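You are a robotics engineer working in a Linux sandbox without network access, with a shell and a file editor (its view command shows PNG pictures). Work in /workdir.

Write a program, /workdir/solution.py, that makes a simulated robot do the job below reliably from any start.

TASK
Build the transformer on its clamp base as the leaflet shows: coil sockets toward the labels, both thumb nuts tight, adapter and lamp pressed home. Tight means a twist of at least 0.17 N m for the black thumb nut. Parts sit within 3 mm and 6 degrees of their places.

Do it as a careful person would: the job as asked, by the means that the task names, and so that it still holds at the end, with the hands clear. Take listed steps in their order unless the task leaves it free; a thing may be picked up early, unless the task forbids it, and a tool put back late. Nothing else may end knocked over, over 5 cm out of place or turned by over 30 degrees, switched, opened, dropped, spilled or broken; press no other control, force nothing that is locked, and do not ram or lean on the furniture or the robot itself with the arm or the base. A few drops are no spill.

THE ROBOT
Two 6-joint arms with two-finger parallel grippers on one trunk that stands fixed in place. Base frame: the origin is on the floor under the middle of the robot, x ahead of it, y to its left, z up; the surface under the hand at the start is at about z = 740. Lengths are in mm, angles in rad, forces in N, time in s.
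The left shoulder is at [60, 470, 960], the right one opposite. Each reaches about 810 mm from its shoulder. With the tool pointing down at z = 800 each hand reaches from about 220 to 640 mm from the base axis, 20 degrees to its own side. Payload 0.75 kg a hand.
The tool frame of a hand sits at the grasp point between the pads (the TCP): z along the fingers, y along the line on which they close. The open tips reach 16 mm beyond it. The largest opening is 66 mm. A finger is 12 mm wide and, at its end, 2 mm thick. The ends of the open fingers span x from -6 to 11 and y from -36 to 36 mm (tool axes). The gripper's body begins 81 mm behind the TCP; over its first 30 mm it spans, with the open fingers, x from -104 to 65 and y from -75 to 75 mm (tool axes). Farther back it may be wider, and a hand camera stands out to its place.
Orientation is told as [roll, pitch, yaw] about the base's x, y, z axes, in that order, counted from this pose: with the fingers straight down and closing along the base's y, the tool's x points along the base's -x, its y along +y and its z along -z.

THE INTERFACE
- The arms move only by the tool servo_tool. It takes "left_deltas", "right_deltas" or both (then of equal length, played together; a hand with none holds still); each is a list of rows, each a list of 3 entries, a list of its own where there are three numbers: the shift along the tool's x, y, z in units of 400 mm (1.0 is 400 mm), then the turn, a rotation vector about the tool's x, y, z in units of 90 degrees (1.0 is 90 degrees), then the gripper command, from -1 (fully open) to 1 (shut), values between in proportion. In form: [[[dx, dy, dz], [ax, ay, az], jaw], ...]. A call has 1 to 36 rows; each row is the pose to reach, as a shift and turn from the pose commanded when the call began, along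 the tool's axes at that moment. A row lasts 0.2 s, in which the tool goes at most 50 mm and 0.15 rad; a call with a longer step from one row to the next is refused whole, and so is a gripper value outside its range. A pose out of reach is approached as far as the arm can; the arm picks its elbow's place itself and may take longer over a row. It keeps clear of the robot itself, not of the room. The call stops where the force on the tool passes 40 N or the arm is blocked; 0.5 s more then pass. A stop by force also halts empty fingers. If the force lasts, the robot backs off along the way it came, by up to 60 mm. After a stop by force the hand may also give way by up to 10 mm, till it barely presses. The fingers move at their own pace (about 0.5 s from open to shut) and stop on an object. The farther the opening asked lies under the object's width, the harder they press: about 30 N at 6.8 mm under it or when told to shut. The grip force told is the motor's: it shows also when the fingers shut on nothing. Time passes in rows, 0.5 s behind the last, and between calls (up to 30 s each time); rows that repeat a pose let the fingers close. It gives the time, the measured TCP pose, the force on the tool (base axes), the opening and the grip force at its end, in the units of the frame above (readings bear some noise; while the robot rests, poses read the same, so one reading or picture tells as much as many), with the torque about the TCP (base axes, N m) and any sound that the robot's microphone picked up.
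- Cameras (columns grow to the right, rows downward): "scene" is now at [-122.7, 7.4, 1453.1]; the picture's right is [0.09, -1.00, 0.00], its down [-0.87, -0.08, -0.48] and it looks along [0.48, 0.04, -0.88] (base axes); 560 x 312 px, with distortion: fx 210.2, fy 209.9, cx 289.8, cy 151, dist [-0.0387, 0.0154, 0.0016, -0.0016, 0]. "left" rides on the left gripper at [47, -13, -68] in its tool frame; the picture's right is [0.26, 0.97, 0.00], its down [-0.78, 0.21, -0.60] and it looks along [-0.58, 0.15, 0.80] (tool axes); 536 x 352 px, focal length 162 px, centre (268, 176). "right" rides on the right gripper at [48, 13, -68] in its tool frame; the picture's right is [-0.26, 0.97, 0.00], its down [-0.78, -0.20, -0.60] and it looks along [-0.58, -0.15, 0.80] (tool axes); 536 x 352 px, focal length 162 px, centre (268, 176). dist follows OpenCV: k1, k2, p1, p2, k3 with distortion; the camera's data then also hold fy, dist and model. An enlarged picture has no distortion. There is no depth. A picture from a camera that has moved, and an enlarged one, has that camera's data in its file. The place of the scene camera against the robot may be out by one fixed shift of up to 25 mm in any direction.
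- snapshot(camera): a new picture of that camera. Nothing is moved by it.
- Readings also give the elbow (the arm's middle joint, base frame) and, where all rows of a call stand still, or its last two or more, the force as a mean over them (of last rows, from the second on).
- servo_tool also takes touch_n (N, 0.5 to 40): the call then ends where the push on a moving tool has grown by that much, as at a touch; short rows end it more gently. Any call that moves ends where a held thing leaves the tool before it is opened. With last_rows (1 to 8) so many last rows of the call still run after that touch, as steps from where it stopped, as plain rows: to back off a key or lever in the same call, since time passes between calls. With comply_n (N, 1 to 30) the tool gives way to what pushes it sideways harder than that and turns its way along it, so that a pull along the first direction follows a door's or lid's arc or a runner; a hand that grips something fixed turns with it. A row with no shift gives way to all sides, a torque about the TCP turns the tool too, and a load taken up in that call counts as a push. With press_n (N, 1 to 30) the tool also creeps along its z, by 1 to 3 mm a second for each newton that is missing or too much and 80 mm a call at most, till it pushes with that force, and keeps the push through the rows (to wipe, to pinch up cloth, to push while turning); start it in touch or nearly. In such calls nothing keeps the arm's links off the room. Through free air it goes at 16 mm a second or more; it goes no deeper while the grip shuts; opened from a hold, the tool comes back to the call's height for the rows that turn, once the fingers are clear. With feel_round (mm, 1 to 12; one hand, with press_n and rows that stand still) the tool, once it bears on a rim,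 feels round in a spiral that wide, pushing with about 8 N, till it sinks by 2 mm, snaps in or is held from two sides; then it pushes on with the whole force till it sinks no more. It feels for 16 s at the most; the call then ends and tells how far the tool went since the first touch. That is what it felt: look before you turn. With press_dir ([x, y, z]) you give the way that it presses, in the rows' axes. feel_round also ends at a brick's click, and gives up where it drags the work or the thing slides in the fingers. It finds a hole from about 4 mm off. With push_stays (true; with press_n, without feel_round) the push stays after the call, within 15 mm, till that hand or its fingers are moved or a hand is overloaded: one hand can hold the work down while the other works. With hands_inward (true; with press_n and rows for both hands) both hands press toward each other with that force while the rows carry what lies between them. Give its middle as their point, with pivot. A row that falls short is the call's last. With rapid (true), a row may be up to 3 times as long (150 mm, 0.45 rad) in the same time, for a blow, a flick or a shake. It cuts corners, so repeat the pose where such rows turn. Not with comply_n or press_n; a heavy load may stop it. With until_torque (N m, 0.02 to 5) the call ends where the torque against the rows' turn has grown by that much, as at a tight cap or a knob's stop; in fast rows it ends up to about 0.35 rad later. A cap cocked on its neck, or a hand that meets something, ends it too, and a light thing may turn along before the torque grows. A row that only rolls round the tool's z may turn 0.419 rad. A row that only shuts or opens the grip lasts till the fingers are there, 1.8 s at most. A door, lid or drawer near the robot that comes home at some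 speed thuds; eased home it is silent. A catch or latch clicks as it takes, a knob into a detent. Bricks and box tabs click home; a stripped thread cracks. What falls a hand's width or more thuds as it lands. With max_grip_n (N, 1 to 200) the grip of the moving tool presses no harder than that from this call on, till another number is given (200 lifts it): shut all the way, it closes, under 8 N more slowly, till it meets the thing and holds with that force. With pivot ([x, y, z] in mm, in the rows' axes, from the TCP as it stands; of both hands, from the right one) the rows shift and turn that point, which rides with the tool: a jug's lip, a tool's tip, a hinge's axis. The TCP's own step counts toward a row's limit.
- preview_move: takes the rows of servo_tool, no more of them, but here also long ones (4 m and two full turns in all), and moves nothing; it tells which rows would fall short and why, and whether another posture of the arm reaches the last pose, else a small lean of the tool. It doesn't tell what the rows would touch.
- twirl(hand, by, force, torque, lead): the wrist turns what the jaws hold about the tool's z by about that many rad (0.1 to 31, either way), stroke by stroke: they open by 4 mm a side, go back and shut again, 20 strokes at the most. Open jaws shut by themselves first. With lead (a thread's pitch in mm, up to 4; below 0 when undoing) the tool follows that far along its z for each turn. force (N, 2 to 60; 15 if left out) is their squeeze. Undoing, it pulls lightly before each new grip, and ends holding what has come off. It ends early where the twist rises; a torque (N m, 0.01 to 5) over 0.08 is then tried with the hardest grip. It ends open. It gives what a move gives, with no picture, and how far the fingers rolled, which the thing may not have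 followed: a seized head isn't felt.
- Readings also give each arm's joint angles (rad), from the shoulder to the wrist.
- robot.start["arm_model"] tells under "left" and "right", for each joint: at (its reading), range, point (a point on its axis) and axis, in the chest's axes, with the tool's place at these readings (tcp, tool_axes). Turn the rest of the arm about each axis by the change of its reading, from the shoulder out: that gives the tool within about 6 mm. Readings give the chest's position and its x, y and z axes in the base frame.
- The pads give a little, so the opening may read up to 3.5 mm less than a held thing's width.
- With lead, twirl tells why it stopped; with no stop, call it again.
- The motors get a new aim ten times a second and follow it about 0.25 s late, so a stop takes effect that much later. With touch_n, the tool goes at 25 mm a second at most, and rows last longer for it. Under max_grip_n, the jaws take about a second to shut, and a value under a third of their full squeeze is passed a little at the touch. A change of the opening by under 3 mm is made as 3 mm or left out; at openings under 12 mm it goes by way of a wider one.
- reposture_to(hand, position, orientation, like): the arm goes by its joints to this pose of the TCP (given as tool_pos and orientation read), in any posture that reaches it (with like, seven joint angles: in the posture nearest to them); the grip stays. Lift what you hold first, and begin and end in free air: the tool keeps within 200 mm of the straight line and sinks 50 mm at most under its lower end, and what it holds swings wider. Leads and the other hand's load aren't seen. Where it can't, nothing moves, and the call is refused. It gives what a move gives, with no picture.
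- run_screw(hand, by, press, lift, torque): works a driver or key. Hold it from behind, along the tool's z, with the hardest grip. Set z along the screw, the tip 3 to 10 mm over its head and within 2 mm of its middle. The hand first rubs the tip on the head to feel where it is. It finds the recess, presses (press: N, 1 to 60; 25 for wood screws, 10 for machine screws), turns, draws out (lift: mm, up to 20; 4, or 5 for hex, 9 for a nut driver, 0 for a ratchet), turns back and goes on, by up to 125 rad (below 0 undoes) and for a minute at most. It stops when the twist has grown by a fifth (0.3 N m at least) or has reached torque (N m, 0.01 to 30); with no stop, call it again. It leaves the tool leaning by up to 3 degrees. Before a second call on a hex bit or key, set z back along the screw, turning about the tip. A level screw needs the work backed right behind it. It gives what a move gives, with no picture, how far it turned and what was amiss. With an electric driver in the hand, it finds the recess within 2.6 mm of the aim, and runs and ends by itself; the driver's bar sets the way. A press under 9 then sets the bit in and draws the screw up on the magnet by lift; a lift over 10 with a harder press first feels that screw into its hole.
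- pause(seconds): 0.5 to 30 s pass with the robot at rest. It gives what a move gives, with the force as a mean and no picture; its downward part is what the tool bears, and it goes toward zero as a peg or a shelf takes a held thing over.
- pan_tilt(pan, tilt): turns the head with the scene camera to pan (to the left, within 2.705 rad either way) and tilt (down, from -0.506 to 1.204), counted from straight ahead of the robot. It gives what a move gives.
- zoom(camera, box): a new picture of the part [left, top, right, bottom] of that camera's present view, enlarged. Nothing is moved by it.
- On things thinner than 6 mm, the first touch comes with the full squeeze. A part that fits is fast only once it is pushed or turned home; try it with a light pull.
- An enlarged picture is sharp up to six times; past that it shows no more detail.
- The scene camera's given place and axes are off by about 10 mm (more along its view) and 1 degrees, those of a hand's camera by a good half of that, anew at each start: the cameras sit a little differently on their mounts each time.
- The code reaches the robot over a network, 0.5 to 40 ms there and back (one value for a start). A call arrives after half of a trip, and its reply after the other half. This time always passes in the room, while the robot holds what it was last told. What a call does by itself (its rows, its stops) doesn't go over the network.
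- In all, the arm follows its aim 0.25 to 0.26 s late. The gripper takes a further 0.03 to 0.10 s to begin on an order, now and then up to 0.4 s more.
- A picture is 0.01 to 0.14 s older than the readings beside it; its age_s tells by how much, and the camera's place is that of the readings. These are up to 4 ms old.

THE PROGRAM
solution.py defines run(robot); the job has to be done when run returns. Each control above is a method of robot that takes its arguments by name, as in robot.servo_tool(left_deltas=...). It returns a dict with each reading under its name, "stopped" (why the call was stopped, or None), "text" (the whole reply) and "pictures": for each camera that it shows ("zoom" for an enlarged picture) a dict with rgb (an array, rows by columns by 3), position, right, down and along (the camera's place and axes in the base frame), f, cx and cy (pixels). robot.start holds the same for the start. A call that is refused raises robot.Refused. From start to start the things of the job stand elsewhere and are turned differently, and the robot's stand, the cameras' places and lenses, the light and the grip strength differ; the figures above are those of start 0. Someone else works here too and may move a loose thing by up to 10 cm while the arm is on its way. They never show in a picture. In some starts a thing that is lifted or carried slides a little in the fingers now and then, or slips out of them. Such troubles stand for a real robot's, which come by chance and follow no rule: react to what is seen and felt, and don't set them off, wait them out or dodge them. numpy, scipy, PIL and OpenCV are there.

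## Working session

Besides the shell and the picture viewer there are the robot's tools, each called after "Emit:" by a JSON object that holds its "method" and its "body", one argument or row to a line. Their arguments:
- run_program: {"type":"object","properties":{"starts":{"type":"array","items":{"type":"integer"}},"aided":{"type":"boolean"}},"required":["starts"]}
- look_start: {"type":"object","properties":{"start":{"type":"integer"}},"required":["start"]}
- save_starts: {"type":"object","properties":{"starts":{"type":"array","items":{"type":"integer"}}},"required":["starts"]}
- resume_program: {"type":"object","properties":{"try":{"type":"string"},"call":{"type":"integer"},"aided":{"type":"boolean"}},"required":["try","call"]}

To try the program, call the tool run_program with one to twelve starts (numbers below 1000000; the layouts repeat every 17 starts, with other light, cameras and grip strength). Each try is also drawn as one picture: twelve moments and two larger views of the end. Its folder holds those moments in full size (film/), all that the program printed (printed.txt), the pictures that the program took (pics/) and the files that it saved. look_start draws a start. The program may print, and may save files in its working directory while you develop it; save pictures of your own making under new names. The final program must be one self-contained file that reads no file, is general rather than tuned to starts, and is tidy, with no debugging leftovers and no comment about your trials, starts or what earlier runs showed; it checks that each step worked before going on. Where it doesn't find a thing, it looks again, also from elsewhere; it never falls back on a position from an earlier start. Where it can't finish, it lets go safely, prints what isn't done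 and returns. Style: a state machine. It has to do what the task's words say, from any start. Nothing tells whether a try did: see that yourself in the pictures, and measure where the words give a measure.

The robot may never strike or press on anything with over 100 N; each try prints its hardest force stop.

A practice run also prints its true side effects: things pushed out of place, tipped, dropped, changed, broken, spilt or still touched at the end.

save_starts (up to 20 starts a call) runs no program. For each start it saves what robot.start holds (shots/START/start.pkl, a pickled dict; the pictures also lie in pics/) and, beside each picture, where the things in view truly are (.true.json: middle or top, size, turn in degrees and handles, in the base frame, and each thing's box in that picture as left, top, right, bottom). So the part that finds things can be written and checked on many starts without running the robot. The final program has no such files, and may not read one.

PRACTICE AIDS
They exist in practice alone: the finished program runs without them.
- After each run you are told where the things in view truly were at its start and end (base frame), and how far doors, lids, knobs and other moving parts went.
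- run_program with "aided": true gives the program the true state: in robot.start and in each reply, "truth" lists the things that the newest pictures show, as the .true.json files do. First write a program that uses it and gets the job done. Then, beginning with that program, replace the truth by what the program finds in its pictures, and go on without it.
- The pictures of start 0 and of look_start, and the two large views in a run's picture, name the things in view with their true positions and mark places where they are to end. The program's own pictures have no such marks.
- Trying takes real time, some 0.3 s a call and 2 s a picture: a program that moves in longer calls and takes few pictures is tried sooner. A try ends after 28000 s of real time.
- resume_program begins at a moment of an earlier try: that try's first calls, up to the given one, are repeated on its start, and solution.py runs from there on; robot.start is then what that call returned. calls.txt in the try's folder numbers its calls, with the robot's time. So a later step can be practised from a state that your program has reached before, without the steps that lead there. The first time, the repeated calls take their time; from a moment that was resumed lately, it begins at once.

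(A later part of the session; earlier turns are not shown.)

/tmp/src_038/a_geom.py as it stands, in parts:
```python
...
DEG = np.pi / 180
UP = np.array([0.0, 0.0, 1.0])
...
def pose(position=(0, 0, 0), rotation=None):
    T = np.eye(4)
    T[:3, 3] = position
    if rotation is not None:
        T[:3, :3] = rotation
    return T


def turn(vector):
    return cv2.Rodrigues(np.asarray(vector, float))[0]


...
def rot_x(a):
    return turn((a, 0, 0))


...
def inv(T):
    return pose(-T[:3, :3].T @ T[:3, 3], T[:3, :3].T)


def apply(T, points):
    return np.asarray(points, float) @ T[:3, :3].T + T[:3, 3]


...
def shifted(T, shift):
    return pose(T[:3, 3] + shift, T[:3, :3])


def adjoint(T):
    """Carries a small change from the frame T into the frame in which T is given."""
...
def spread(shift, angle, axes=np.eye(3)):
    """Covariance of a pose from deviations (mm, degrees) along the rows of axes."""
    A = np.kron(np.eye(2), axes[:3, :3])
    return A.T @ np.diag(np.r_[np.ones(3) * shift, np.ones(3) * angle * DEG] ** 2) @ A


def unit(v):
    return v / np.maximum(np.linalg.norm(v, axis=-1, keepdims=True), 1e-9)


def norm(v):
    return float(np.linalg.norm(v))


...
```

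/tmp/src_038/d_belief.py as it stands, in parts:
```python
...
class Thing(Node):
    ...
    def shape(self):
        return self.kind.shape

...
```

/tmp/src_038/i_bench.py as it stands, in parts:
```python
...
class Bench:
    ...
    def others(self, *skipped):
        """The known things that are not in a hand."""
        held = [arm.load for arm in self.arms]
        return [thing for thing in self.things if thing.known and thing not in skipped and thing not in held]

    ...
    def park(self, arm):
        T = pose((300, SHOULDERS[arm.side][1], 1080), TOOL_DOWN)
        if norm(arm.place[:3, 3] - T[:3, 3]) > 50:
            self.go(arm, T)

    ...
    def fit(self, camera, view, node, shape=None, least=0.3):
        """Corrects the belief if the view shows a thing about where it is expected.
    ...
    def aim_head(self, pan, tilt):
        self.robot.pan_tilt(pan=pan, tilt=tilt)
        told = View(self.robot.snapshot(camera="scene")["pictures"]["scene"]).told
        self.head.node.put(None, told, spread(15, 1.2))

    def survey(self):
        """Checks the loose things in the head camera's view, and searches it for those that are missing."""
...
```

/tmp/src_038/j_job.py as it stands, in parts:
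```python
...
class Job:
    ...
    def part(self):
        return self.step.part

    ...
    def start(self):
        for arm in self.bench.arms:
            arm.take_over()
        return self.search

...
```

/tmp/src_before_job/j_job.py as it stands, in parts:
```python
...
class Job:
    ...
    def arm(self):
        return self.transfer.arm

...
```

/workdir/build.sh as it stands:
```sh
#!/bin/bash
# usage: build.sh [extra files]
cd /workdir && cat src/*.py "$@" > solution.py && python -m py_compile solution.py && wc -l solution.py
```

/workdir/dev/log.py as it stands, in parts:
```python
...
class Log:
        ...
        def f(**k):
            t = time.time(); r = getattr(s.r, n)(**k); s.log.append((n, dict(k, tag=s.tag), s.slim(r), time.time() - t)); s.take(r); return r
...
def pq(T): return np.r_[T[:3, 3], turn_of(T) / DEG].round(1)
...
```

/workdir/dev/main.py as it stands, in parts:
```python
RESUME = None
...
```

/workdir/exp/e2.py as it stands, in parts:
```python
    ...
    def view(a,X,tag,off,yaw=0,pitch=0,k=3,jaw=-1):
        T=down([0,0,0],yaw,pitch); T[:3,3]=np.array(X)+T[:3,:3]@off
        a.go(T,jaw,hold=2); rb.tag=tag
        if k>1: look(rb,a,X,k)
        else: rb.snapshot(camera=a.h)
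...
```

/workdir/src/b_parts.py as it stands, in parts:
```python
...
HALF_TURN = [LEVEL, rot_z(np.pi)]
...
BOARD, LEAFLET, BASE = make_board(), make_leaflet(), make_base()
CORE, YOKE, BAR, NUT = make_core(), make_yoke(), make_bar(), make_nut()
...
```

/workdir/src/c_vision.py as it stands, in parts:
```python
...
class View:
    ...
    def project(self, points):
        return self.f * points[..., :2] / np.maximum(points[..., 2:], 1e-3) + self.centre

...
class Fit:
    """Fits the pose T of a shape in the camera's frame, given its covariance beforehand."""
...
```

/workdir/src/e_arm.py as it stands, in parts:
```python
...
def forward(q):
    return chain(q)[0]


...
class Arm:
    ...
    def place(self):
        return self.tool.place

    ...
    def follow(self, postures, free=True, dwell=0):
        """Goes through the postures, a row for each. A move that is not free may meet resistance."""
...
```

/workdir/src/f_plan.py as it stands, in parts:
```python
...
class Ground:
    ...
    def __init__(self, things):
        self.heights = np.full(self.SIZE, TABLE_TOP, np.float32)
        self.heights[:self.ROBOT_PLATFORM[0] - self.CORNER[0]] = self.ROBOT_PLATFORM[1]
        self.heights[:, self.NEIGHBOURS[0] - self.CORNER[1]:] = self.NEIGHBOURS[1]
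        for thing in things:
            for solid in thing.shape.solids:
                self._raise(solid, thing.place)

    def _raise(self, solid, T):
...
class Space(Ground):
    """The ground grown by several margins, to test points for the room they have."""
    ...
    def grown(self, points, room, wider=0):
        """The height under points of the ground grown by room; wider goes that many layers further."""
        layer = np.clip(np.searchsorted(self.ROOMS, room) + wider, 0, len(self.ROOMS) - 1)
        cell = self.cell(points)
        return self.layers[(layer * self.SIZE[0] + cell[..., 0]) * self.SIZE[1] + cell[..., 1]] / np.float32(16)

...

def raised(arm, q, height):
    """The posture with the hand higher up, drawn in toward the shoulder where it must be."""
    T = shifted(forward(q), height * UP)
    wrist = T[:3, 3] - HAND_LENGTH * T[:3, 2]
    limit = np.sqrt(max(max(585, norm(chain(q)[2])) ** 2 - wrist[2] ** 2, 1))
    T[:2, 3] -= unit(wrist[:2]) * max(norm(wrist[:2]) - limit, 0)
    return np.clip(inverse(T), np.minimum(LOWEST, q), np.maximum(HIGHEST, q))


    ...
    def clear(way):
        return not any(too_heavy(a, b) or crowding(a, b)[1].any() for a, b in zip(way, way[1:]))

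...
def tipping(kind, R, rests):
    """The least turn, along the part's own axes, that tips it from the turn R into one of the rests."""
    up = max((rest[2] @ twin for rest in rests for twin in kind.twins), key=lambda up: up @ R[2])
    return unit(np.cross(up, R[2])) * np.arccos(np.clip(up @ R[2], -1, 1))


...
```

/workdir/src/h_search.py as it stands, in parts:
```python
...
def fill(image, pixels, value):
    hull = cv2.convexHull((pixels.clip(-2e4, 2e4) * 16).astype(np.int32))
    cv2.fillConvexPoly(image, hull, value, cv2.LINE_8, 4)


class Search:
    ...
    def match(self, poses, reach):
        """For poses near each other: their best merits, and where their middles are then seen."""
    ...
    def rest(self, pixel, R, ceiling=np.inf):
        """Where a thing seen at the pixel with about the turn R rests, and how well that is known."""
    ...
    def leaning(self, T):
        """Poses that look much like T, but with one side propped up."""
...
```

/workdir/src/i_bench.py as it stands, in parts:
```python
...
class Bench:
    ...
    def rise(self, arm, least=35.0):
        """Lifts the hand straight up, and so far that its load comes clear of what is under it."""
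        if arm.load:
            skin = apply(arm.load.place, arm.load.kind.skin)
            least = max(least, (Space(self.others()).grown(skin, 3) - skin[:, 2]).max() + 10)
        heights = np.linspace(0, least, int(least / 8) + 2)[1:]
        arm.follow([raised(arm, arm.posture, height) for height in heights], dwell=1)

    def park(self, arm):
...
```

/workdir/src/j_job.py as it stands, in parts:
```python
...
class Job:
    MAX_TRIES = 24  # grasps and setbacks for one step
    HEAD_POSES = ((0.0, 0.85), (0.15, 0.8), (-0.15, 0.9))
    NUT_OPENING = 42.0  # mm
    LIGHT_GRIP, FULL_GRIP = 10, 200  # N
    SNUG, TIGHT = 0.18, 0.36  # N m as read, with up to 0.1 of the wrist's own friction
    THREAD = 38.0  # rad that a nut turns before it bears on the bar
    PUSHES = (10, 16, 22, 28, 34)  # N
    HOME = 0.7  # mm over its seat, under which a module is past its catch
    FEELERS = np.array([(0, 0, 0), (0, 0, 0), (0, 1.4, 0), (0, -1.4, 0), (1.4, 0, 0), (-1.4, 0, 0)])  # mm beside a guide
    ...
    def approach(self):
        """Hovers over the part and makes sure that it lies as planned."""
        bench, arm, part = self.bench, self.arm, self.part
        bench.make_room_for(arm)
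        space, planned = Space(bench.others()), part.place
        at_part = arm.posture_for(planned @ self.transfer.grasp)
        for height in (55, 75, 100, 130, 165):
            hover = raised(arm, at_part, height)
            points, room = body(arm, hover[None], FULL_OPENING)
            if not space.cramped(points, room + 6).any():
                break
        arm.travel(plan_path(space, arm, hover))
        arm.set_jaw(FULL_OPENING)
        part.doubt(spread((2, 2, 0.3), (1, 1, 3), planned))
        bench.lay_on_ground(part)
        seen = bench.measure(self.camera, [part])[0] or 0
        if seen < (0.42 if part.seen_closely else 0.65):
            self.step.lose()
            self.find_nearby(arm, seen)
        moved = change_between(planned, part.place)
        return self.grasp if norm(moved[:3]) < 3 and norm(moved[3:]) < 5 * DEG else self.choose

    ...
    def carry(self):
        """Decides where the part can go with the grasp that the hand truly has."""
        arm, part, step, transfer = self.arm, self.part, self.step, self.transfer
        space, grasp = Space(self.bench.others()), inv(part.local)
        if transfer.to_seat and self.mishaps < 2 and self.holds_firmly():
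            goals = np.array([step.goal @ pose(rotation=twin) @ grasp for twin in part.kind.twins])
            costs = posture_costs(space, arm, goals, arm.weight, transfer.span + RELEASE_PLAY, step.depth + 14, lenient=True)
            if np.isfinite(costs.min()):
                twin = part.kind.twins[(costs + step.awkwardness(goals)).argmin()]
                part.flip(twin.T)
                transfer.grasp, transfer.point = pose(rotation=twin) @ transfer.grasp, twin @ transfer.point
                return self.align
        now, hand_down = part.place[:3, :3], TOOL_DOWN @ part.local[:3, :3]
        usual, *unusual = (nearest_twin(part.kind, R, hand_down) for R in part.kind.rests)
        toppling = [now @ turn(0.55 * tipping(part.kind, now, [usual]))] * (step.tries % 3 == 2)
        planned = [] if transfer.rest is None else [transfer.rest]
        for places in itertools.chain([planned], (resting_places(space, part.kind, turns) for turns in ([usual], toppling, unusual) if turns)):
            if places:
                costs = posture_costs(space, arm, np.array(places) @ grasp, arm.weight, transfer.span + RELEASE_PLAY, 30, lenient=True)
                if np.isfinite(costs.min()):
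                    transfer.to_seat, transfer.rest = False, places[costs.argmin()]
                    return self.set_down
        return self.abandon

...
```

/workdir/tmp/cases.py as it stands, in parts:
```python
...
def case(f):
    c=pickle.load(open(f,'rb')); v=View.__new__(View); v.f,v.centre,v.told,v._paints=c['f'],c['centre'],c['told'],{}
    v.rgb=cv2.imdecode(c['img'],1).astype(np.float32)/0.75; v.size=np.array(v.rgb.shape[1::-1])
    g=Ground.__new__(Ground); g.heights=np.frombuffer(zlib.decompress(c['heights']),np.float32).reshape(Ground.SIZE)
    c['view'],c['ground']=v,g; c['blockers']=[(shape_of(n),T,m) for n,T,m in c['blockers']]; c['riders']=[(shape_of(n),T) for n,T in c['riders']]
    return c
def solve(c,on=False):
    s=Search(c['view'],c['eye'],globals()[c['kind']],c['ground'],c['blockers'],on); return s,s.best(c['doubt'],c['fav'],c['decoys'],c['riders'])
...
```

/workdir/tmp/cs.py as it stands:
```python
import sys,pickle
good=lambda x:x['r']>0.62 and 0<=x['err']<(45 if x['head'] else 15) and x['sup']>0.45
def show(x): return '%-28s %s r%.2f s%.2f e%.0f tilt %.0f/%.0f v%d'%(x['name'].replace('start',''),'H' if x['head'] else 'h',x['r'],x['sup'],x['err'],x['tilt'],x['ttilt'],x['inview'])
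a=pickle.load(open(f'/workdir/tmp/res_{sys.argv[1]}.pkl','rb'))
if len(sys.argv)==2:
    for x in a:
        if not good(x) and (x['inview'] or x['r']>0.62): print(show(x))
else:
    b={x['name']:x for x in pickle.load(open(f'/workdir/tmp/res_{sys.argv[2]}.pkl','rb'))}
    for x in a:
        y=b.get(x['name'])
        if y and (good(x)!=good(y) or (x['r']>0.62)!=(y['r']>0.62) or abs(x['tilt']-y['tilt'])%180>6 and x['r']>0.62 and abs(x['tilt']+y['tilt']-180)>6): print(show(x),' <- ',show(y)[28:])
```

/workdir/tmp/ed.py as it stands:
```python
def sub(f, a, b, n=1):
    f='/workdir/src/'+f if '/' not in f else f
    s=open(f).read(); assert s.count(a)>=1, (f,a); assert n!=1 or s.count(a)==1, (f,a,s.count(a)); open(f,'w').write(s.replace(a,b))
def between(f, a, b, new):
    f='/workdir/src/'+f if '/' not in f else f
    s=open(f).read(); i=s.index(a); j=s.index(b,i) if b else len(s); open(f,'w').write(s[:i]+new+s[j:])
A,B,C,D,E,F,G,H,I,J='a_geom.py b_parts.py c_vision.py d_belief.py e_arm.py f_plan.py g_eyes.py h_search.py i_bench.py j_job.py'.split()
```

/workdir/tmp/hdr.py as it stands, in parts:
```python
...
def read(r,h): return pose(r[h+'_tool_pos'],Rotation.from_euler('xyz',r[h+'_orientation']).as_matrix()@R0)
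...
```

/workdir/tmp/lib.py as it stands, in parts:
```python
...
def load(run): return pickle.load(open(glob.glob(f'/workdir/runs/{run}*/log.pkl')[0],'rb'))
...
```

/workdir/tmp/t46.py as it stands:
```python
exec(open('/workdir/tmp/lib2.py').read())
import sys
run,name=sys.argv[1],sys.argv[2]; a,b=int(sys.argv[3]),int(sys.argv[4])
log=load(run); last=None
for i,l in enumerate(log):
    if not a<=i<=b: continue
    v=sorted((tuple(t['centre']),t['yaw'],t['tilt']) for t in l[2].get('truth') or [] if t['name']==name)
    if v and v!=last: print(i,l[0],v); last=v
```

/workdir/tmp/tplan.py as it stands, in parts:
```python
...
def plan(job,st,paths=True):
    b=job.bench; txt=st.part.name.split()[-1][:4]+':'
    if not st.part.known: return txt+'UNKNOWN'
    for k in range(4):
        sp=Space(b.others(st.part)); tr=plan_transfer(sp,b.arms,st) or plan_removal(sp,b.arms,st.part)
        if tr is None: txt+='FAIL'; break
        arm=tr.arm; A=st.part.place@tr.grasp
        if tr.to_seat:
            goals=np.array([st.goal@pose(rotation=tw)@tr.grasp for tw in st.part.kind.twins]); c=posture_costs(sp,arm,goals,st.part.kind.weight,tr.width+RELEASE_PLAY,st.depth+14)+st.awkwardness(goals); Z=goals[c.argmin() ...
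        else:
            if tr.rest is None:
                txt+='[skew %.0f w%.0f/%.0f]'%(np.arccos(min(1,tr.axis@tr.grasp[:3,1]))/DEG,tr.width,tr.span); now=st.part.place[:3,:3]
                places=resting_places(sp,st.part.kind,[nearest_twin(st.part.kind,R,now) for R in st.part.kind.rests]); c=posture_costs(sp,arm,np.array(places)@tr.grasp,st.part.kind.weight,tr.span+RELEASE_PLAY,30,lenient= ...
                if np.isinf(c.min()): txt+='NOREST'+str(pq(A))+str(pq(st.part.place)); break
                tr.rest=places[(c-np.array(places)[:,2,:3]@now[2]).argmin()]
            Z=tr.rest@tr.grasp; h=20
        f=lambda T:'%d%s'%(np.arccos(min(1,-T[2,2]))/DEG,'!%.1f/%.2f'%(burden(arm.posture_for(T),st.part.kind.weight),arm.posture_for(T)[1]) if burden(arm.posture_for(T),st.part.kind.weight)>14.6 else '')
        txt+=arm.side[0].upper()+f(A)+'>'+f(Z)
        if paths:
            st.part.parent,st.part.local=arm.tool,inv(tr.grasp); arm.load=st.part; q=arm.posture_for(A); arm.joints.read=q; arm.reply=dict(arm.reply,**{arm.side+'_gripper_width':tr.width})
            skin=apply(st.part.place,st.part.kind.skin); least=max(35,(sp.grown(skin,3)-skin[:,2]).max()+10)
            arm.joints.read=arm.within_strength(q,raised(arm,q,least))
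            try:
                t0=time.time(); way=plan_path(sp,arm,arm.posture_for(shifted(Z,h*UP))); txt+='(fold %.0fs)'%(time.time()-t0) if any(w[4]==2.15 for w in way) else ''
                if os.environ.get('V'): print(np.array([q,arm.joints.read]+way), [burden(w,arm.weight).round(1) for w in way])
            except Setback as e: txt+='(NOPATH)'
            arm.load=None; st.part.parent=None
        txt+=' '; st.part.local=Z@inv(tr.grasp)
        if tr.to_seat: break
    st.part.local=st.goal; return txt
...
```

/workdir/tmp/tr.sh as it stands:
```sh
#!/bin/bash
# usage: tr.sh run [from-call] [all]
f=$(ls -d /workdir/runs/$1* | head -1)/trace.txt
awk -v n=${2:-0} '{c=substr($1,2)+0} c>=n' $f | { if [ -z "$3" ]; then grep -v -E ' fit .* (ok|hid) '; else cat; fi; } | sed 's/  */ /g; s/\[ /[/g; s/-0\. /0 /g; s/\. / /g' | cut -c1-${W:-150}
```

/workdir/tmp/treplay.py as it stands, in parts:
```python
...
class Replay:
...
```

View /workdir/tmp/a.png

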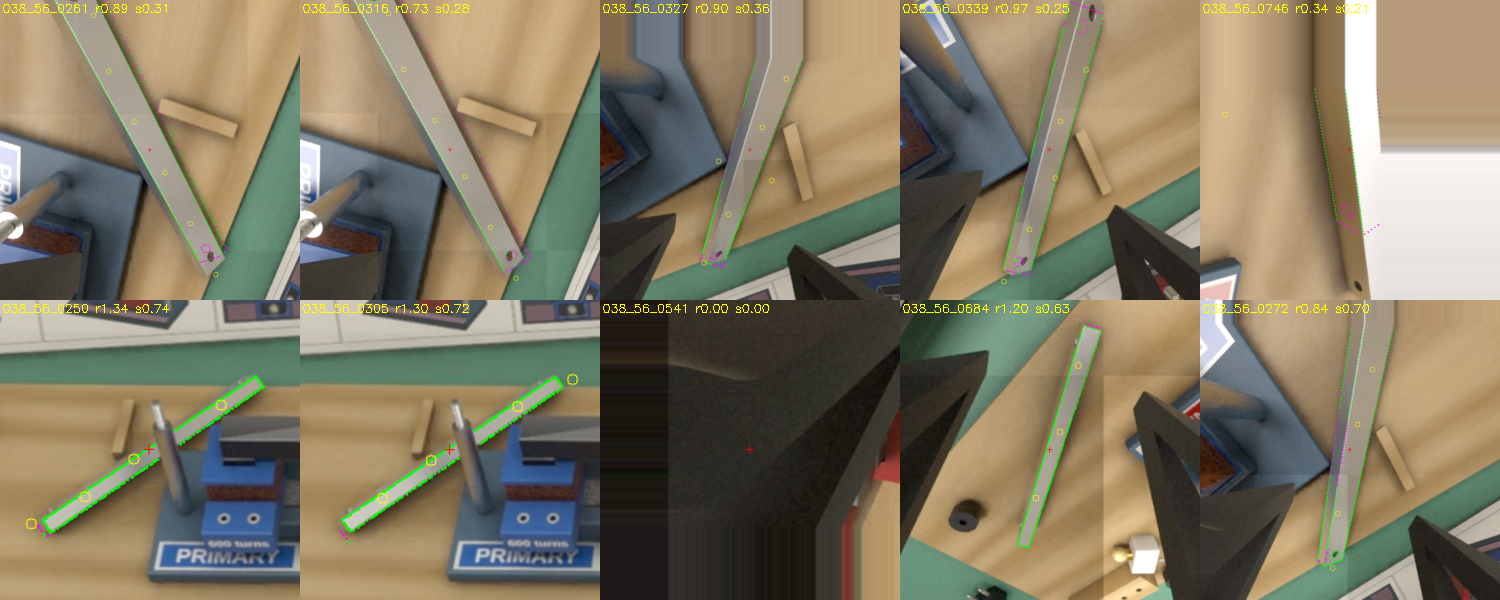

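```bash
cd /workdir && cat > tmp/t61.py <<'E'
__name__='x'
exec(open('/workdir/tmp/cases.py').read())
for n in sys.argv[1:]:
    c=case(glob.glob(f'/workdir/cases/*{n}*')[0]); s,(r,T,cov,fit)=solve(c); print(n,round(r,2),pq(c['eye']@fit.T),c['truth'])
    for T,cov in s.leaning(c['eye']@fit.T):
        seen=inv(s.eye)@T; cov=cov+spread((10,0,0),0); a=adjoint(inv(seen)); f=Fit(s.view,s.kind.shape,seen,cov+a@c['doubt']@a.T,s.blockers)
        print('  ',T[:3,3].round(0),T[2,:3].round(2),'->',(s.eye@f.T)[:3,3].round(0),(s.eye@f.T)[2,:3].round(2),round(f.support,2),round(next(s.match([s.eye@f.T],0))[0],2),round(f.visible,2))
E
python tmp/t61.py 038_56_0339 038_56_0261
```

```text
038_56_0339 0.97 [454.4 228.2 753.6  -2.   -4.7 135.7] [([450.0, 233.0, 760.0], -44.0, 138)]
   [454. 227. 759.] [-0.   -0.7   0.71] -> [456. 228. 759.] [ 0.   -0.41  0.91] 0.19 0.62 1.0
   [454. 228. 757.] [-0.   -0.47  0.88] -> [456. 228. 759.] [ 0.   -0.41  0.91] 0.19 0.63 1.0
   [454. 228. 756.] [-0.    0.34  0.94] -> [453. 230. 756.] [-0.    0.63  0.78] 0.4 0.3 1.0
   [454. 228. 758.] [-0.   0.6  0.8] -> [453. 230. 757.] [-0.    0.63  0.78] 0.4 0.29 1.0
   [454. 227. 762.] [ 0.1  -0.07  0.99] -> [451. 229. 759.] [0.01 0.14 0.99] 0.22 0.61 0.99
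   [454. 228. 758.] [ 0.05 -0.07  1.  ] -> [457. 226. 753.] [ 0.01 -0.22  0.98] 0.24 0.54 0.99
   [454. 228. 758.] [-0.05 -0.07  1.  ] -> [454. 229. 754.] [-0.01 -0.07  1.  ] 0.24 0.58 0.99
   [454. 227. 763.] [-0.1  -0.07  0.99] -> [454. 229. 753.] [-0.01 -0.07  1.  ] 0.24 0.59 0.99
038_56_0261 0.89 [450.5 237.  747.8 -10.9 -26.9 133.8] [([449.0, 234.0, 760.0], -44.0, 140)]
   [451. 238. 752.] [-0.   -0.89  0.45] -> [450. 235. 754.] [-0.01 -0.83  0.56] 0.33 0.53 1.0
   [451. 237. 751.] [-0.   -0.73  0.68] -> [450. 237. 747.] [-0.01 -0.38  0.92] 0.3 0.34 1.0
   [451. 237. 745.] [-0.    0.02  1.  ] -> [459. 228. 742.] [-0.   -0.35  0.94] 0.25 0.74 1.0
   [451. 237. 748.] [-0.    0.31  0.95] -> [451. 232. 759.] [-0.    0.61  0.79] 0.3 -0.04 0.99
   [451. 238. 757.] [ 0.09 -0.39  0.92] -> [452. 236. 750.] [ 0.03 -0.4   0.92] 0.27 0.39 1.0
   [451. 238. 753.] [ 0.04 -0.39  0.92] -> [451. 237. 749.] [ 0.01 -0.39  0.92] 0.28 0.39 1.0
   [451. 238. 753.] [-0.05 -0.39  0.92] -> [450. 237. 748.] [-0.02 -0.39  0.92] 0.3 0.36 1.0
   [451. 238. 757.] [-0.09 -0.39  0.92] -> [452. 237. 756.] [-0.04 -0.44  0.9 ] 0.27 0.32 1.0
```

```bash
cd /workdir && python - <<'E'
exec(open('/workdir/tmp/ed.py').read())
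between(H,'        for T in poses:\n','    def rest(self','''        for T in poses:
            seen = back @ T
            origin = self.view.project(apply(seen, shape.middle))
            stamp = np.zeros((2 * half + 1, 2 * half + 1, 3), np.float32)

            def draw(corners, weights):
                fill(stamp, (self.view.project(apply(seen, corners)) - origin) * scale + half, weights)

            for solid in sorted(shape.solids, key=lambda s: -norm(apply(seen, s.middle))):
                draw(solid.corners, (0, 1, 0) if solid.paint in ("steel", "bulb") else (1, 0, 0))
            whole = stamp.sum(2)
            stamp[..., 2] = cv2.dilate(whole, np.ones((7, 7), np.uint8)) - whole
            for outline, normal, paint, _ in shape.marks:
                if paint == "sheen" and normal @ T[2, :3] > 0.5:
                    stamp[..., 1] = 0  # the other faces mirror the ground
                    draw(outline, (1, 0, 0))
            _, merit, _, at = cv2.minMaxLoc(cv2.matchTemplate(patch, stamp, cv2.TM_CCORR))
            yield merit / max(stamp[..., :2].sum(), 1), centre + (np.array(at) - reach) / scale

''')
E
OMP_NUM_THREADS=1 timeout 580 python tmp/cases.py n2;  python tmp/cs.py n2 base | grep -v '038_56_0[4-7]'
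```

```text
349 cases; good 274 missed 48 doubtful 7 time 621.5950939655304
035_47_0798_LAMP             h r0.96 s0.56 e198 tilt 106/90 v1  <-   h r0.86 s0.40 e208 tilt 90/90 v1
035_47_0897_LAMP             h r0.98 s0.51 e219 tilt 102/90 v1  <-   h r1.00 s0.42 e231 tilt 90/90 v1
036_46_0878_LAMP             H r0.00 s0.00 e-1 tilt -1/-1 v1  <-   H r1.20 s0.61 e4 tilt 90/90 v1
036_46_0894_LAMP             H r0.00 s0.00 e-1 tilt -1/-1 v1  <-   H r1.19 s0.60 e4 tilt 90/90 v1
036_46_0910_LAMP             H r0.00 s0.00 e-1 tilt -1/-1 v1  <-   H r1.18 s0.59 e4 tilt 90/90 v1
036_46_0926_LAMP             H r0.00 s0.00 e-1 tilt -1/-1 v1  <-   H r1.18 s0.58 e4 tilt 90/90 v1
036_46_0942_LAMP             H r0.00 s0.00 e-1 tilt -1/-1 v1  <-   H r1.20 s0.63 e4 tilt 90/90 v1
036_46_0958_LAMP             H r0.00 s0.00 e-1 tilt -1/-1 v1  <-   H r1.18 s0.60 e4 tilt 90/90 v1
036_46_0974_LAMP             H r0.00 s0.00 e-1 tilt -1/-1 v1  <-   H r1.17 s0.58 e4 tilt 90/90 v1
036_46_0990_LAMP             H r0.00 s0.00 e-1 tilt -1/-1 v1  <-   H r1.18 s0.60 e4 tilt 90/90 v1
036_46_1006_LAMP             H r0.00 s0.00 e-1 tilt -1/-1 v1  <-   H r1.19 s0.61 e4 tilt 90/90 v1
036_46_1022_LAMP             H r0.00 s0.00 e-1 tilt -1/-1 v1  <-   H r1.18 s0.58 e4 tilt 90/90 v1
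036_47_0784_LAMP             H r0.93 s0.67 e7 tilt 90/90 v1  <-   H r0.49 s0.39 e621 tilt 90/90 v1
036_47_0800_LAMP             H r0.00 s0.00 e-1 tilt -1/-1 v1  <-   H r1.27 s0.66 e7 tilt 90/90 v1
036_47_0816_LAMP             H r0.00 s0.00 e-1 tilt -1/-1 v1  <-   H r1.28 s0.66 e7 tilt 90/90 v1
036_47_0912_LAMP             H r0.47 s0.36 e621 tilt 90/90 v1  <-   H r1.26 s0.67 e7 tilt 90/90 v1
036_47_0928_LAMP             H r0.54 s0.45 e626 tilt 90/90 v1  <-   H r1.26 s0.66 e6 tilt 90/90 v1
036_47_0944_LAMP             H r0.51 s0.39 e621 tilt 90/90 v1  <-   H r1.27 s0.67 e7 tilt 90/90 v1
036_55_0781_LAMP             H r0.00 s0.00 e-1 tilt -1/-1 v1  <-   H r1.26 s0.63 e2 tilt 90/90 v1
036_55_0797_LAMP             H r0.00 s0.00 e-1 tilt -1/-1 v1  <-   H r1.27 s0.64 e2 tilt 90/90 v1
036_55_0813_LAMP             H r0.00 s0.00 e-1 tilt -1/-1 v1  <-   H r1.26 s0.64 e2 tilt 90/90 v1
036_55_0829_LAMP             H r0.00 s0.00 e-1 tilt -1/-1 v1  <-   H r1.26 s0.63 e2 tilt 90/90 v1
036_55_0845_LAMP             H r0.00 s0.00 e-1 tilt -1/-1 v1  <-   H r1.23 s0.62 e2 tilt 90/90 v1
036_55_0861_LAMP             H r0.00 s0.00 e-1 tilt -1/-1 v1  <-   H r1.25 s0.63 e2 tilt 90/90 v1
036_55_0877_LAMP             H r0.00 s0.00 e-1 tilt -1/-1 v1  <-   H r1.26 s0.64 e2 tilt 90/90 v1
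036_55_0893_LAMP             H r0.00 s0.00 e-1 tilt -1/-1 v1  <-   H r1.23 s0.62 e2 tilt 90/90 v1
036_55_0909_LAMP             H r0.00 s0.00 e-1 tilt -1/-1 v1  <-   H r1.23 s0.61 e2 tilt 90/90 v1
036_55_0925_LAMP             H r0.00 s0.00 e-1 tilt -1/-1 v1  <-   H r1.23 s0.62 e2 tilt 90/90 v1
036_56_0906_LAMP             H r0.00 s0.00 e-1 tilt -1/-1 v1  <-   H r1.27 s0.67 e3 tilt 90/90 v1
036_56_0923_LAMP             H r0.00 s0.00 e-1 tilt -1/-1 v1  <-   H r1.28 s0.67 e3 tilt 90/90 v1
036_56_0940_LAMP             H r0.00 s0.00 e-1 tilt -1/-1 v1  <-   H r1.29 s0.68 e3 tilt 90/90 v1
036_56_0957_LAMP             H r0.00 s0.00 e-1 tilt -1/-1 v1  <-   H r1.31 s0.69 e3 tilt 90/90 v1
036_56_1009_LAMP             h r0.00 s0.00 e-1 tilt -1/-1 v1  <-   h r1.05 s0.57 e4 tilt 90/90 v1
036_57_0960_LAMP             H r0.00 s0.00 e-1 tilt -1/-1 v1  <-   H r1.30 s0.64 e6 tilt 90/90 v1
036_57_0982_LAMP             H r0.00 s0.00 e-1 tilt -1/-1 v1  <-   H r1.24 s0.62 e6 tilt 90/90 v1
038_56_0250_BAR              H r1.33 s0.74 e11 tilt 53/140 v1  <-   H r0.00 s0.00 e-1 tilt -1/-1 v1
038_56_0261_BAR              h r1.04 s0.61 e2 tilt 38/140 v1  <-   h r0.68 s0.24 e11 tilt 6/140 v1
038_56_0272_BAR              h r1.09 s0.70 e7 tilt 37/140 v1  <-   h r0.95 s0.28 e5 tilt 5/140 v1
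038_56_0284_BAR              h r1.16 s0.62 e2 tilt 38/140 v1  <-   h r1.18 s0.35 e7 tilt 6/140 v1
038_56_0305_BAR              H r1.30 s0.72 e18 tilt 67/138 v1  <-   H r0.00 s0.00 e-1 tilt -1/-1 v1
038_56_0316_BAR              h r1.17 s0.60 e1 tilt 40/138 v1  <-   h r0.67 s0.27 e5 tilt 3/138 v1
038_56_0327_BAR              h r0.92 s0.67 e4 tilt 40/138 v1  <-   h r0.87 s0.33 e8 tilt 1/138 v1
038_56_0361_BAR              H r1.05 s0.54 e2 tilt 90/90 v1  <-   H r0.00 s0.00 e-1 tilt -1/-1 v1
038_56_0372_BAR              h r1.32 s0.76 e4 tilt 89/90 v1  <-   h r0.49 s0.34 e69 tilt 90/90 v1
038_56_0382_BAR              h r1.30 s0.77 e14 tilt 94/90 v1  <-   h r0.39 s0.27 e5 tilt 90/90 v1
038_56_0392_BAR              h r0.96 s0.74 e1 tilt 90/90 v1  <-   h r0.36 s0.27 e39 tilt 87/90 v1
```

```bash
cd /workdir && python - <<'E'
exec(open('/workdir/tmp/ed.py').read())
sub(J,'''        toppling = [now @ turn(0.55 * tipping(part.kind, now, [usual]))] * (step.tries % 3 == 2)
''','''        toppling = [rot_x(angle * DEG) for angle in (50, 130, 230, 310) if part.kind is BAR]  # it then falls flat
''')
sub(J,"MAX_TRIES = 24","MAX_TRIES = 40")
sub(F,'''def raised(arm, q, height):
    """The posture with the hand higher up, drawn in toward the shoulder where it must be."""
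    T = shifted(forward(q), height * UP)
''','''def raised(q, height, way=UP):
    """The posture with the hand higher up, drawn in toward the shoulder where it must be."""
    T = shifted(forward(q), height * way)
''')
sub(F,"raised(arm, q, height)","raised(q, height)")
sub(J,"raised(arm, at_part, height)","raised(at_part, height)")
sub(I,'''        """Lifts the hand straight up, and so far that its load comes clear of what is under it."""
        if arm.load:
            skin = apply(arm.load.place, arm.load.kind.skin)
            least = max(least, (Space(self.others()).grown(skin, 3) - skin[:, 2]).max() + 10)
        heights = np.linspace(0, least, int(least / 8) + 2)[1:]
        arm.follow([raised(arm, arm.posture, height) for height in heights], dwell=1)
''','''        """Lifts the hand: an empty one along its pads, a loaded one straight up until its load comes clear."""
        across = arm.place[:3, 1]
        way = unit(UP - across[2] * across)
        if arm.load:
            skin, way = apply(arm.load.place, arm.load.kind.skin), UP
            least = max(least, (Space(self.others()).grown(skin, 3) - skin[:, 2]).max() + 10)
        heights = np.linspace(0, least, int(least / 8) + 2)[1:]
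        arm.follow([raised(arm.posture, height, way) for height in heights], dwell=1)
''')
E
sed -i 's/raised(arm,q,least)/raised(q,least)/' tmp/tplan.py; grep -n 'raised(' src/*; cat > tmp/res.sh <<'E'
#!/bin/bash
# usage: res.sh RUN/ck_NNNN | none
cd /workdir; if [ "$1" = none ]; then v=None; else v="'$1'"; fi
sed -i "s#^RESUME = .*#RESUME = $v#" dev/main.py; ./build.sh dev/log.py dev/main.py
E
chmod +x tmp/res.sh; ls runs/038_start56/ | grep ck_02; sed -n 236,243p runs/038_start56/calls.txt | cut -c1-100; tmp/res.sh 038_start56/ck_0240
```

```text
src/f_plan.py:114:def raised(q, height, way=UP):
src/f_plan.py:158:            above = raised(q, height)
src/i_bench.py:49:        arm.follow([raised(arm.posture, height, way) for height in heights], dwell=1)
src/j_job.py:250:            hover = raised(at_part, height)
ck_0223_choose.pkl
ck_0237_align.pkl
ck_0240_search.pkl
ck_0263_choose.pkl
ck_0272_choose.pkl
ck_0295_search.pkl
236 265.3 s servo_tool
237 265.4 s zoom
238 267.9 s servo_tool
239 269.6 s servo_tool
240 270.4 s reposture_to
241 274.4 s servo_tool
242 274.4 s zoom
243 274.4 s zoom
2725 solution.py
```

Emit:
{"method": "resume_program", "body": {
  "try": "038_start56",
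  "call": 240,
  "aided": true
}}

```text
start 56: the program ran to its end; ended at 976 s after 639 calls; force stops 0; side effects: none; picture: runs/039_start56/film.png
truly, at the start (base frame, mm): horseshoe core middle [400.0, 315.0, 784.0], turned -90.0 degrees; iron yoke middle [275.0, 347.0, 759.0], turned 105.0 degrees; clamp bar middle [472.0, 315.0, 764.0], turned -90.0 degrees; blue coil middle [382.0, -130.0, 771.0], turned -90.0 degrees; red coil middle [382.0, -45.0, 771.0], turned -90.0 degrees; black thumb nut middle [504.0, -50.0, 756.0], turned 75.0 degrees; black thumb nut middle [295.0, -120.0, 756.0], turned 90.0 degrees; coax adapter middle [398.0, -233.0, 748.0], turned 82.0 degrees; white lamp module middle [450.0, -51.0, 757.0], turned -47.0 degrees; clamp base middle [395.0, 120.0, 813.0], turned -90.0 degrees; transformer kit board middle [385.0, 120.0, 754.0], turned -90.0 degrees; transformer leaflet middle [659.0, 282.0, 873.0], turned -84.0 degrees; blue cloth middle [714.0, -175.0, 763.0], its own corners [[737.0, -133.0, 741.0], [785.0, -245.0, 746.0], [607.0, -210.0, 741.0], [656.0, -51.0, 747.0]], 20% lying open
truly, at the end (base frame, mm): horseshoe core middle [394.0, 121.0, 798.0], turned 89.0 degrees; iron yoke middle [394.0, 120.0, 843.0], turned 89.0 degrees; clamp bar middle [394.0, 120.0, 858.0], turned -90.0 degrees; blue coil middle [382.0, 156.0, 805.0], turned -91.0 degrees; red coil middle [381.0, 86.0, 805.0], turned -91.0 degrees; black thumb nut middle [395.0, 202.0, 871.0], turned -175.0 degrees; black thumb nut middle [394.0, 38.0, 871.0], turned -118.0 degrees; coax adapter middle [358.0, 156.0, 815.0], turned 89.0 degrees; white lamp module middle [357.0, 87.0, 817.0], turned 89.0 degrees;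 orange resistor module middle [478.0, 648.0, 767.0], turned -90.0 degrees; brown resistor module middle [479.0, 693.0, 767.0], turned -90.0 degrees; link module middle [529.0, 648.0, 767.0], turned -90.0 degrees; link module middle [530.0, 693.0, 767.0], turned -90.0 degrees; transistor module middle [479.0, 738.0, 767.0], turned -90.0 degrees
The transformer is built.
```

```bash
cd /workdir && W=140 tmp/tr.sh 039_start56 | head -42; python tmp/t46.py 039_start56 "clamp bar" 0 200 | cut -c1-70 | head -30
```

```text
[240 270s] == search (0)
[250 275s] fit s leaflet JUMP n151 s0.86 v1.00 m1380 [-3.9 4 -11.5 -0.6 9.3 0.5]
[250 275s] locate scene bar False 1.31 [438.7 224 764.4 43.9 101.3 103.3] 0.73
[250 275s] == check (17)
[253 284s] check yoke 0.71 [0.2 0.3 -0.4 1.3 -0.5 -0.8] T[-114 54 -98.] y46 t140
[253 284s] == choose (34)
[253 284s] bar left at [442.2 228.3 766.1 26.3 61.7 126 ] grasp [21.9 10.2 0 86.4 -29.8 -29.8] rest False
[253 284s] == approach (35)
[256 289s] fit l bar JUMP n398 s0.69 v1.00 m120 [6.7 3.2 -4.6 8.5 -8.7 -1.1]
[256 289s] == choose (47)
[256 289s] bar left at [446.9 228.9 762.6 22.6 54.3 128 ] grasp [-3.5 2 9.5 168.5 -2.5 3 ] rest False
[256 289s] == approach (47)
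[265 297s] locate left bar False 1.31 [450.7 232.4 760.3 18.3 44.7 129.9] 0.61
[265 297s] == choose (64)
[265 297s] bar left at [450.7 232.3 760.3 18.5 45.3 129.7] grasp [-4.5 3.8 13.9 164.3 -3.8 8.1] rest False
[265 297s] == approach (65)
[268 304s] == grasp (77)
[272 307s] off [1.6 -7 -18 0.1 0.1 0.1]
[274 309s] off [2.2 -6.6 -13.9 -0.3 0.1 0.1]
[276 310s] off [1 0 0.8 -0.3 -0.1 0.2]
[277 312s] width 22.3 22.0 32.1
[279 313s] in hand [0.7 3.7 -2.5 12.6 -0.4 -1.4]
[279 313s] == carry (98)
[279 313s] == set_down (98)
[287 326s] == choose (130)
[287 326s] bar left at [300.2 50.7 754.6 -0.7 -0.3 100.2] grasp [-3.2 0 13.4 180 0 0 ] rest False
[287 326s] == approach (131)
[290 329s] == grasp (137)
[294 332s] off [0.6 0.5 -19.6 0.4 0 -0.2]
[296 334s] off [0.7 0.5 -16.8 0.7 -0.2 0 ]
[298 335s] off [2.2 -1 1.7 0.1 0.1 0.1]
[300 338s] width 21.2 22 31.5
[302 340s] in hand [0.2 0.4 -0.7 3.2 0.8 -0.1]
[302 340s] == carry (163)
[302 340s] == align (163)
[305 343s] off seat [-0.6 2.2 39.6 -0.7 0.1 0.1] F [1.4, -1.9, 3.7] T[-1 2 41.] y0 t176
[308 345s] off seat [0.3 0.6 32.7 -0.6 0 -0.1] F [12.3, -12.9, -0.7] T[1 0 34.] y0 t176
[311 347s] off seat [-0.4 -0.1 29 -0.3 -0.3 0 ] F [12.5, -12.8, -2.7] T[0 -1 31.] y0 t177
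[314 348s] off seat [-1.3 0 24.6 0.3 0 0.1] F [2.6, -2.0, 3.5] T[-1 0 26.] y1 t178
[314 348s] == insert (194)
[317 351s] off seat [-0.2 -0.7 18.6 0.3 1.9 0.2] F [-0.3, 1.9, 5.6] T[0 -1 20.] y1 t176
[320 352s] off seat [0.7 0 17.7 0.3 1.8 -0.3] F [10.5, -11.2, -1.7] T[1 0 19.] y1 t176
0 start [((449.0, 234.0, 760.0), -44.0, 140)]
37 servo_tool [((449.0, 234.0, 760.0), -45.0, 143)]
38 servo_tool [((448.0, 235.0, 792.0), -46.0, 149)]
40 servo_tool [((299.0, 51.0, 776.0), -80.0, 175)]
43 servo_tool [((299.0, 53.0, 762.0), -80.0, 173)]
44 servo_tool [((298.0, 53.0, 756.0), -80.0, 174)]
45 servo_tool [((299.0, 53.0, 754.0), -80.0, 180)]
61 servo_tool [((298.0, 53.0, 790.0), -80.0, 180)]
63 servo_tool [((397.0, 120.0, 899.0), -90.0, 176)]
65 zoom [((397.0, 121.0, 899.0), -90.0, 176)]
66 servo_tool [((395.0, 119.0, 892.0), -90.0, 176)]
69 servo_tool [((394.0, 120.0, 889.0), -90.0, 177)]
72 servo_tool [((395.0, 121.0, 884.0), -89.0, 178)]
75 servo_tool [((394.0, 120.0, 878.0), -89.0, 177)]
76 zoom [((394.0, 120.0, 878.0), -89.0, 176)]
78 servo_tool [((395.0, 119.0, 877.0), -89.0, 176)]
81 servo_tool [((395.0, 119.0, 861.0), -90.0, 178)]
84 servo_tool [((395.0, 120.0, 858.0), -90.0, 180)]
```

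```bash
cd /workdir && sed -n 40,48p src/b_parts.py; grep -h 'leaflet' runs/038_*/trace.txt | sed 's/  */ /g' | cut -c1-130 | awk '!/ 1[0-9]s\]/ || /locate/' | sort | uniq | head -30; rm -f tmp/a.png; python tools.py tmp/a.png 2 0.8 runs/039_start56/fits/0250_scene.jpg runs/038_start56/fits/0015_scene.jpg
```

```text
def make_leaflet():
    tent = Solid([(x, y, z) for x in (-210, 210) for y, z in ((-96, 0), (96, 0), (0, 265))], "white")
    return Kind(Shape([tent], step=5), ["white"])


def make_base():
    solids = [box((-100, 100), (-52, 52), (0, 12), "navy", 1.0)]
    solids += frame((58.7, 24.4), (45.7, 10.7), (12, 30.7), "navy")
    for side in SIDES:
[15 10s] locate scene leaflet False 0.74 [840.5 198.7 740. -0. -0. -90. ] 0.52
[15 10s] locate scene leaflet False 0.79 [ 775.4 203.3 740. -0. -0. -100. ] 0.36
[15 10s] locate scene leaflet False 0.83 [771. 137.7 740. -0. -0. -90. ] 0.48
[15 10s] locate scene leaflet False 0.85 [748.9 138. 740. -0. -0. -90. ] 0.46
[15 10s] locate scene leaflet False 0.91 [ 756.6 147.8 740. -0. -0. -100. ] 0.51
[15 10s] locate scene leaflet False 0.94 [759.8 91.7 740. 0. 0. 90. ] 0.44
[15 10s] locate scene leaflet False 0.95 [698.3 295.2 740. 0. 0. 90. ] 0.43
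[15 10s] locate scene leaflet False 0.96 [796.6 141.7 740. 0. 0. 90. ] 0.51
[15 10s] locate scene leaflet False 1.26 [737.7 183.7 745.1 1.6 0.8 130. ] 0.85
[15 9s] fit s leaflet JUMP n127 s0.84 v1.00 m594 [-5.3 1.3 -7.2 0.3 6.9 1. ]
[15 9s] locate scene leaflet False 0.84 [796.3 138.9 740. -0. -0. -90. ] 0.47
[225 246s] fit s leaflet ok n122 s0.52 v1.00 m8 [10.5 1.3 -9.5 -0.3 0. -0. ]
[226 266s] fit s leaflet ok n123 s0.55 v1.00 m10 [ 11.8 0.8 -10.4 -0.3 0. -0.1]
[250 274s] fit s leaflet JUMP n151 s0.86 v1.00 m1382 [ -3.9 3.9 -11.5 -0.6 9.3 0.5]
[305 315s] fit s leaflet JUMP n151 s0.86 v1.00 m1318 [ 0.5 0.8 -11. -0.6 9.1 -0.6]
[361 354s] fit s leaflet JUMP n151 s0.86 v1.00 m1289 [ 0.3 0.6 -10.7 -0.7 9. -1. ]
[453 399s] fit s leaflet JUMP n151 s0.86 v1.00 m1253 [ -0. 0.4 -10.3 -0.7 8.9 -1.1]
[531 500s] fit s leaflet JUMP n151 s0.86 v1.00 m1236 [-0.4 0.2 -9.8 -0.7 8.8 -1.1]
[617 562s] fit s leaflet JUMP n151 s0.86 v1.00 m1244 [-1.1 -0.1 -9.4 -0.8 8.8 -1.2]
[69 82s] fit s leaflet ok n121 s0.52 v1.00 m5 [ 7.7 0.6 -7.1 -0.3 0. -0.1]
[695 618s] fit s leaflet JUMP n151 s0.86 v1.00 m1218 [-1.5 -0.3 -8.9 -0.8 8.7 -1.1]
[786 834s] fit s leaflet JUMP n126 s0.84 v1.00 m763 [-2.3 1.6 -9.7 0.2 6.8 1.1]
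[809 928s] fit s leaflet JUMP n138 s0.85 v1.00 m1115 [ -2.3 1.2 -10.7 0.5 8.3 0.4]
```

View /workdir/tmp/a.png

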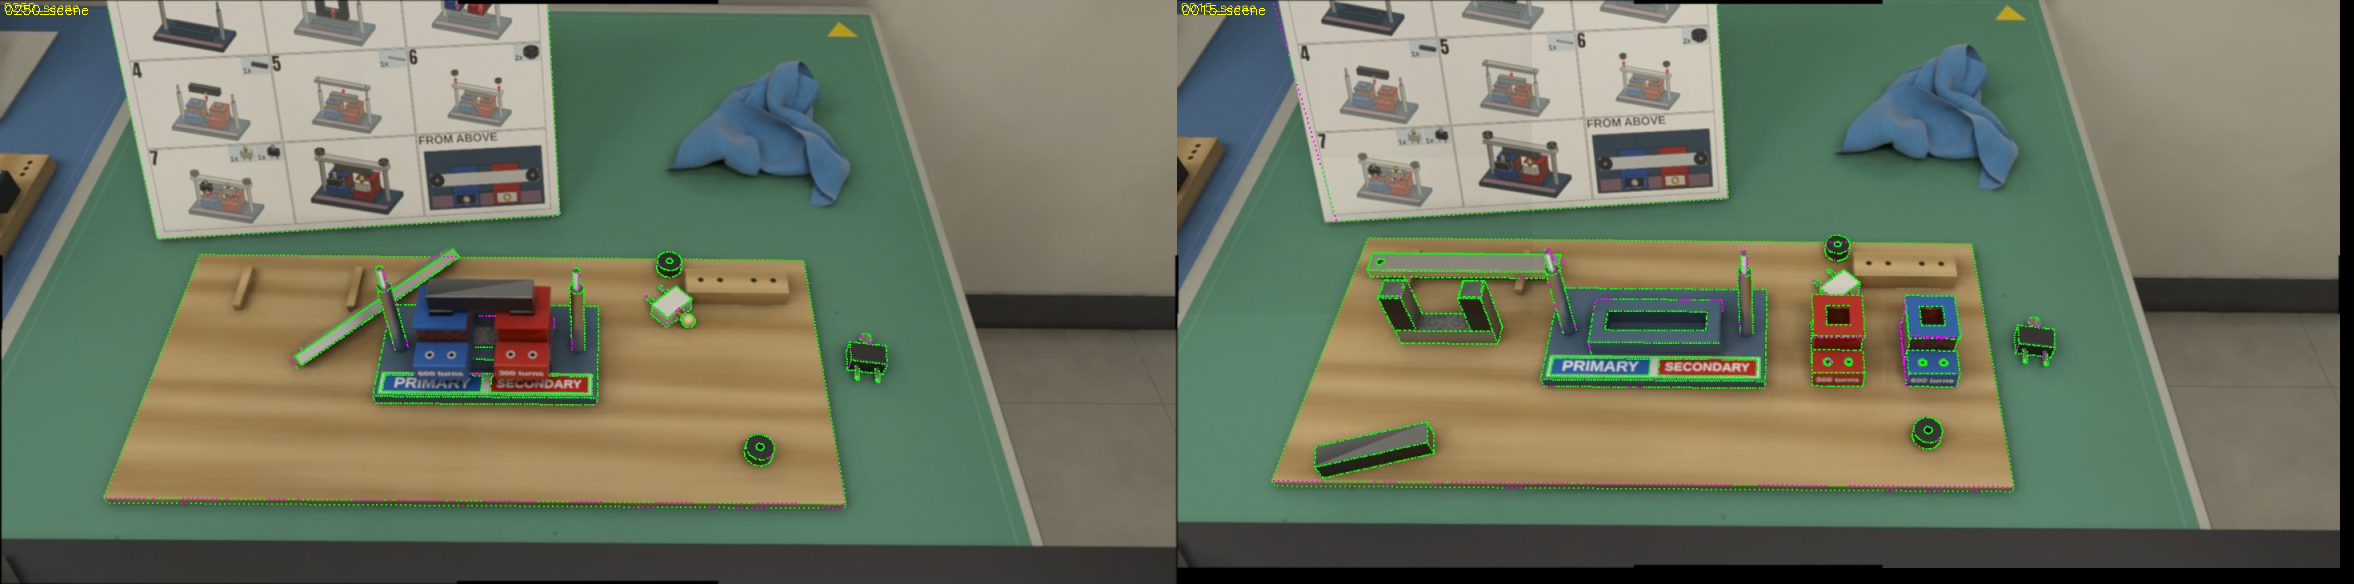

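```bash
cd /workdir && python - <<'E'
exec(open('/workdir/tmp/ed.py').read())
sub(B,"((-96, 0), (96, 0), (0, 265))","((-134, 0), (134, 0), (0, 265))")
sub(F,'''                self._raise(solid, thing.place)
''','''                self._raise(solid, shifted(thing.place, 25 * UP * (thing.kind is LEAFLET)))  # a wider berth for the leaflet
''')
E
cat > tmp/t62.py <<'E'
__name__='x'
exec(open('/workdir/tmp/treplay.py').read())
def say(*a):
    if 'leaflet' in a: print(*a[3:],end=' | ')
for run in sys.argv[1:]:
    rb=Replay(run); job=Job(rb); b=job.bench
    try:
        job.start()
        for arm in b.arms: b.park(arm)
        b.aim_head(*job.HEAD_POSES[0]); b.things=b.things[:3]; b.survey()
    except StopIteration as e: print(e)
    t=[t for t in rb.log[0][2]['truth'] if 'leaflet' in t['name']][0]; tb=[t for t in rb.log[0][2]['truth'] if 'clamp base' in t['name']][0]
    L=b.leaflet.place; L=L@pose(rotation=HALF_TURN[int(L[0,1]<0)])
    print(run,pq(L),'err',(apply(L,(0,-67,133))-t['centre']).round(0),round((np.degrees(np.arctan2(L[1,0],L[0,0]))-t['yaw']+90)%180-90,1),'base err',(b.base.place[:2,3]-tb['centre'][:2]).round(0))
E
python tmp/t62.py 038_start46 038_start47 038_start55 038_start56 038_start58 038_start59 038_start60 038_start61 038_start62 038_start63 2>&1 | sed 's/  */ /g'
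```

```text
Traceback (most recent call last):
 File "/workdir/tmp/t62.py", line 10, in <module>
 b.aim_head(*job.HEAD_POSES[0]); b.things=b.things[:3]; b.survey()
 ~~~~~~~~^^
 File "/workdir/src/i_bench.py", line 209, in survey
 if not thing.known and self.locate(self.head, view, thing) and thing is self.base:
 ~~~~~~~~~~~^^^^^^^^^^^^^^^^^^^^^^^^
 File "/workdir/src/i_bench.py", line 180, in locate
 say(' locate', camera.name, thing.name, on_things, round(rating, 2), T is not None and pq(T), fit and round(fit.support, 2)) #dev
 ~~~^^^^^^^^^^^^^^^^^^^^^^^^^^^^^^^^^^^^^^^^^^^^^^^^^^^^^^^^^^^^^^^^^^^^^^^^^^^^^^^^^^^^^^^^^^^^^^^^^^^^^^^^^^^^^^^^^^^^^^^^^^^
 File "/workdir/tmp/t62.py", line 4, in say
 if 'leaflet' in a: print(*a[3:],end=' | ')
 ^^^^^^^^^^^^^^
ValueError: The truth value of an array with more than one element is ambiguous. Use a.any() or a.all()
```

```bash
cd /workdir && sed -i "s/if 'leaflet' in a: print(\*a\[3:\]/if str(a[2])=='leaflet': print(a[4],a[6]/" tmp/t62.py; python tmp/t62.py 038_start46 038_start47 038_start55 038_start56 038_start58 038_start59 038_start60 038_start61 038_start62 038_start63 035_start34 035_start36 035_start48 035_start49 035_start50 036_start52 036_start54 036_start57 2>&1 | sed 's/  */ /g'
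```

```text
1.11 0.75 | 038_start46 [770.8 132.6 740. -0. 0. -92.7] err [-16. 8. 0.] 0.3 base err [8. 8.]
0.86 0.47 | Traceback (most recent call last):
 File "/workdir/tmp/t62.py", line 12, in <module>
 t=[t for t in rb.log[0][2]['truth'] if 'leaflet' in t['name']][0]; tb=[t for t in rb.log[0][2]['truth'] if 'clamp base' in t['name']][0]
 ~~~~~~~~~~~~~~~~~~~~~~~~~~~~~~~~~~~~~~~~~~~~~~~~~~~~~~~~~~~~^^^
IndexError: list index out of range
```

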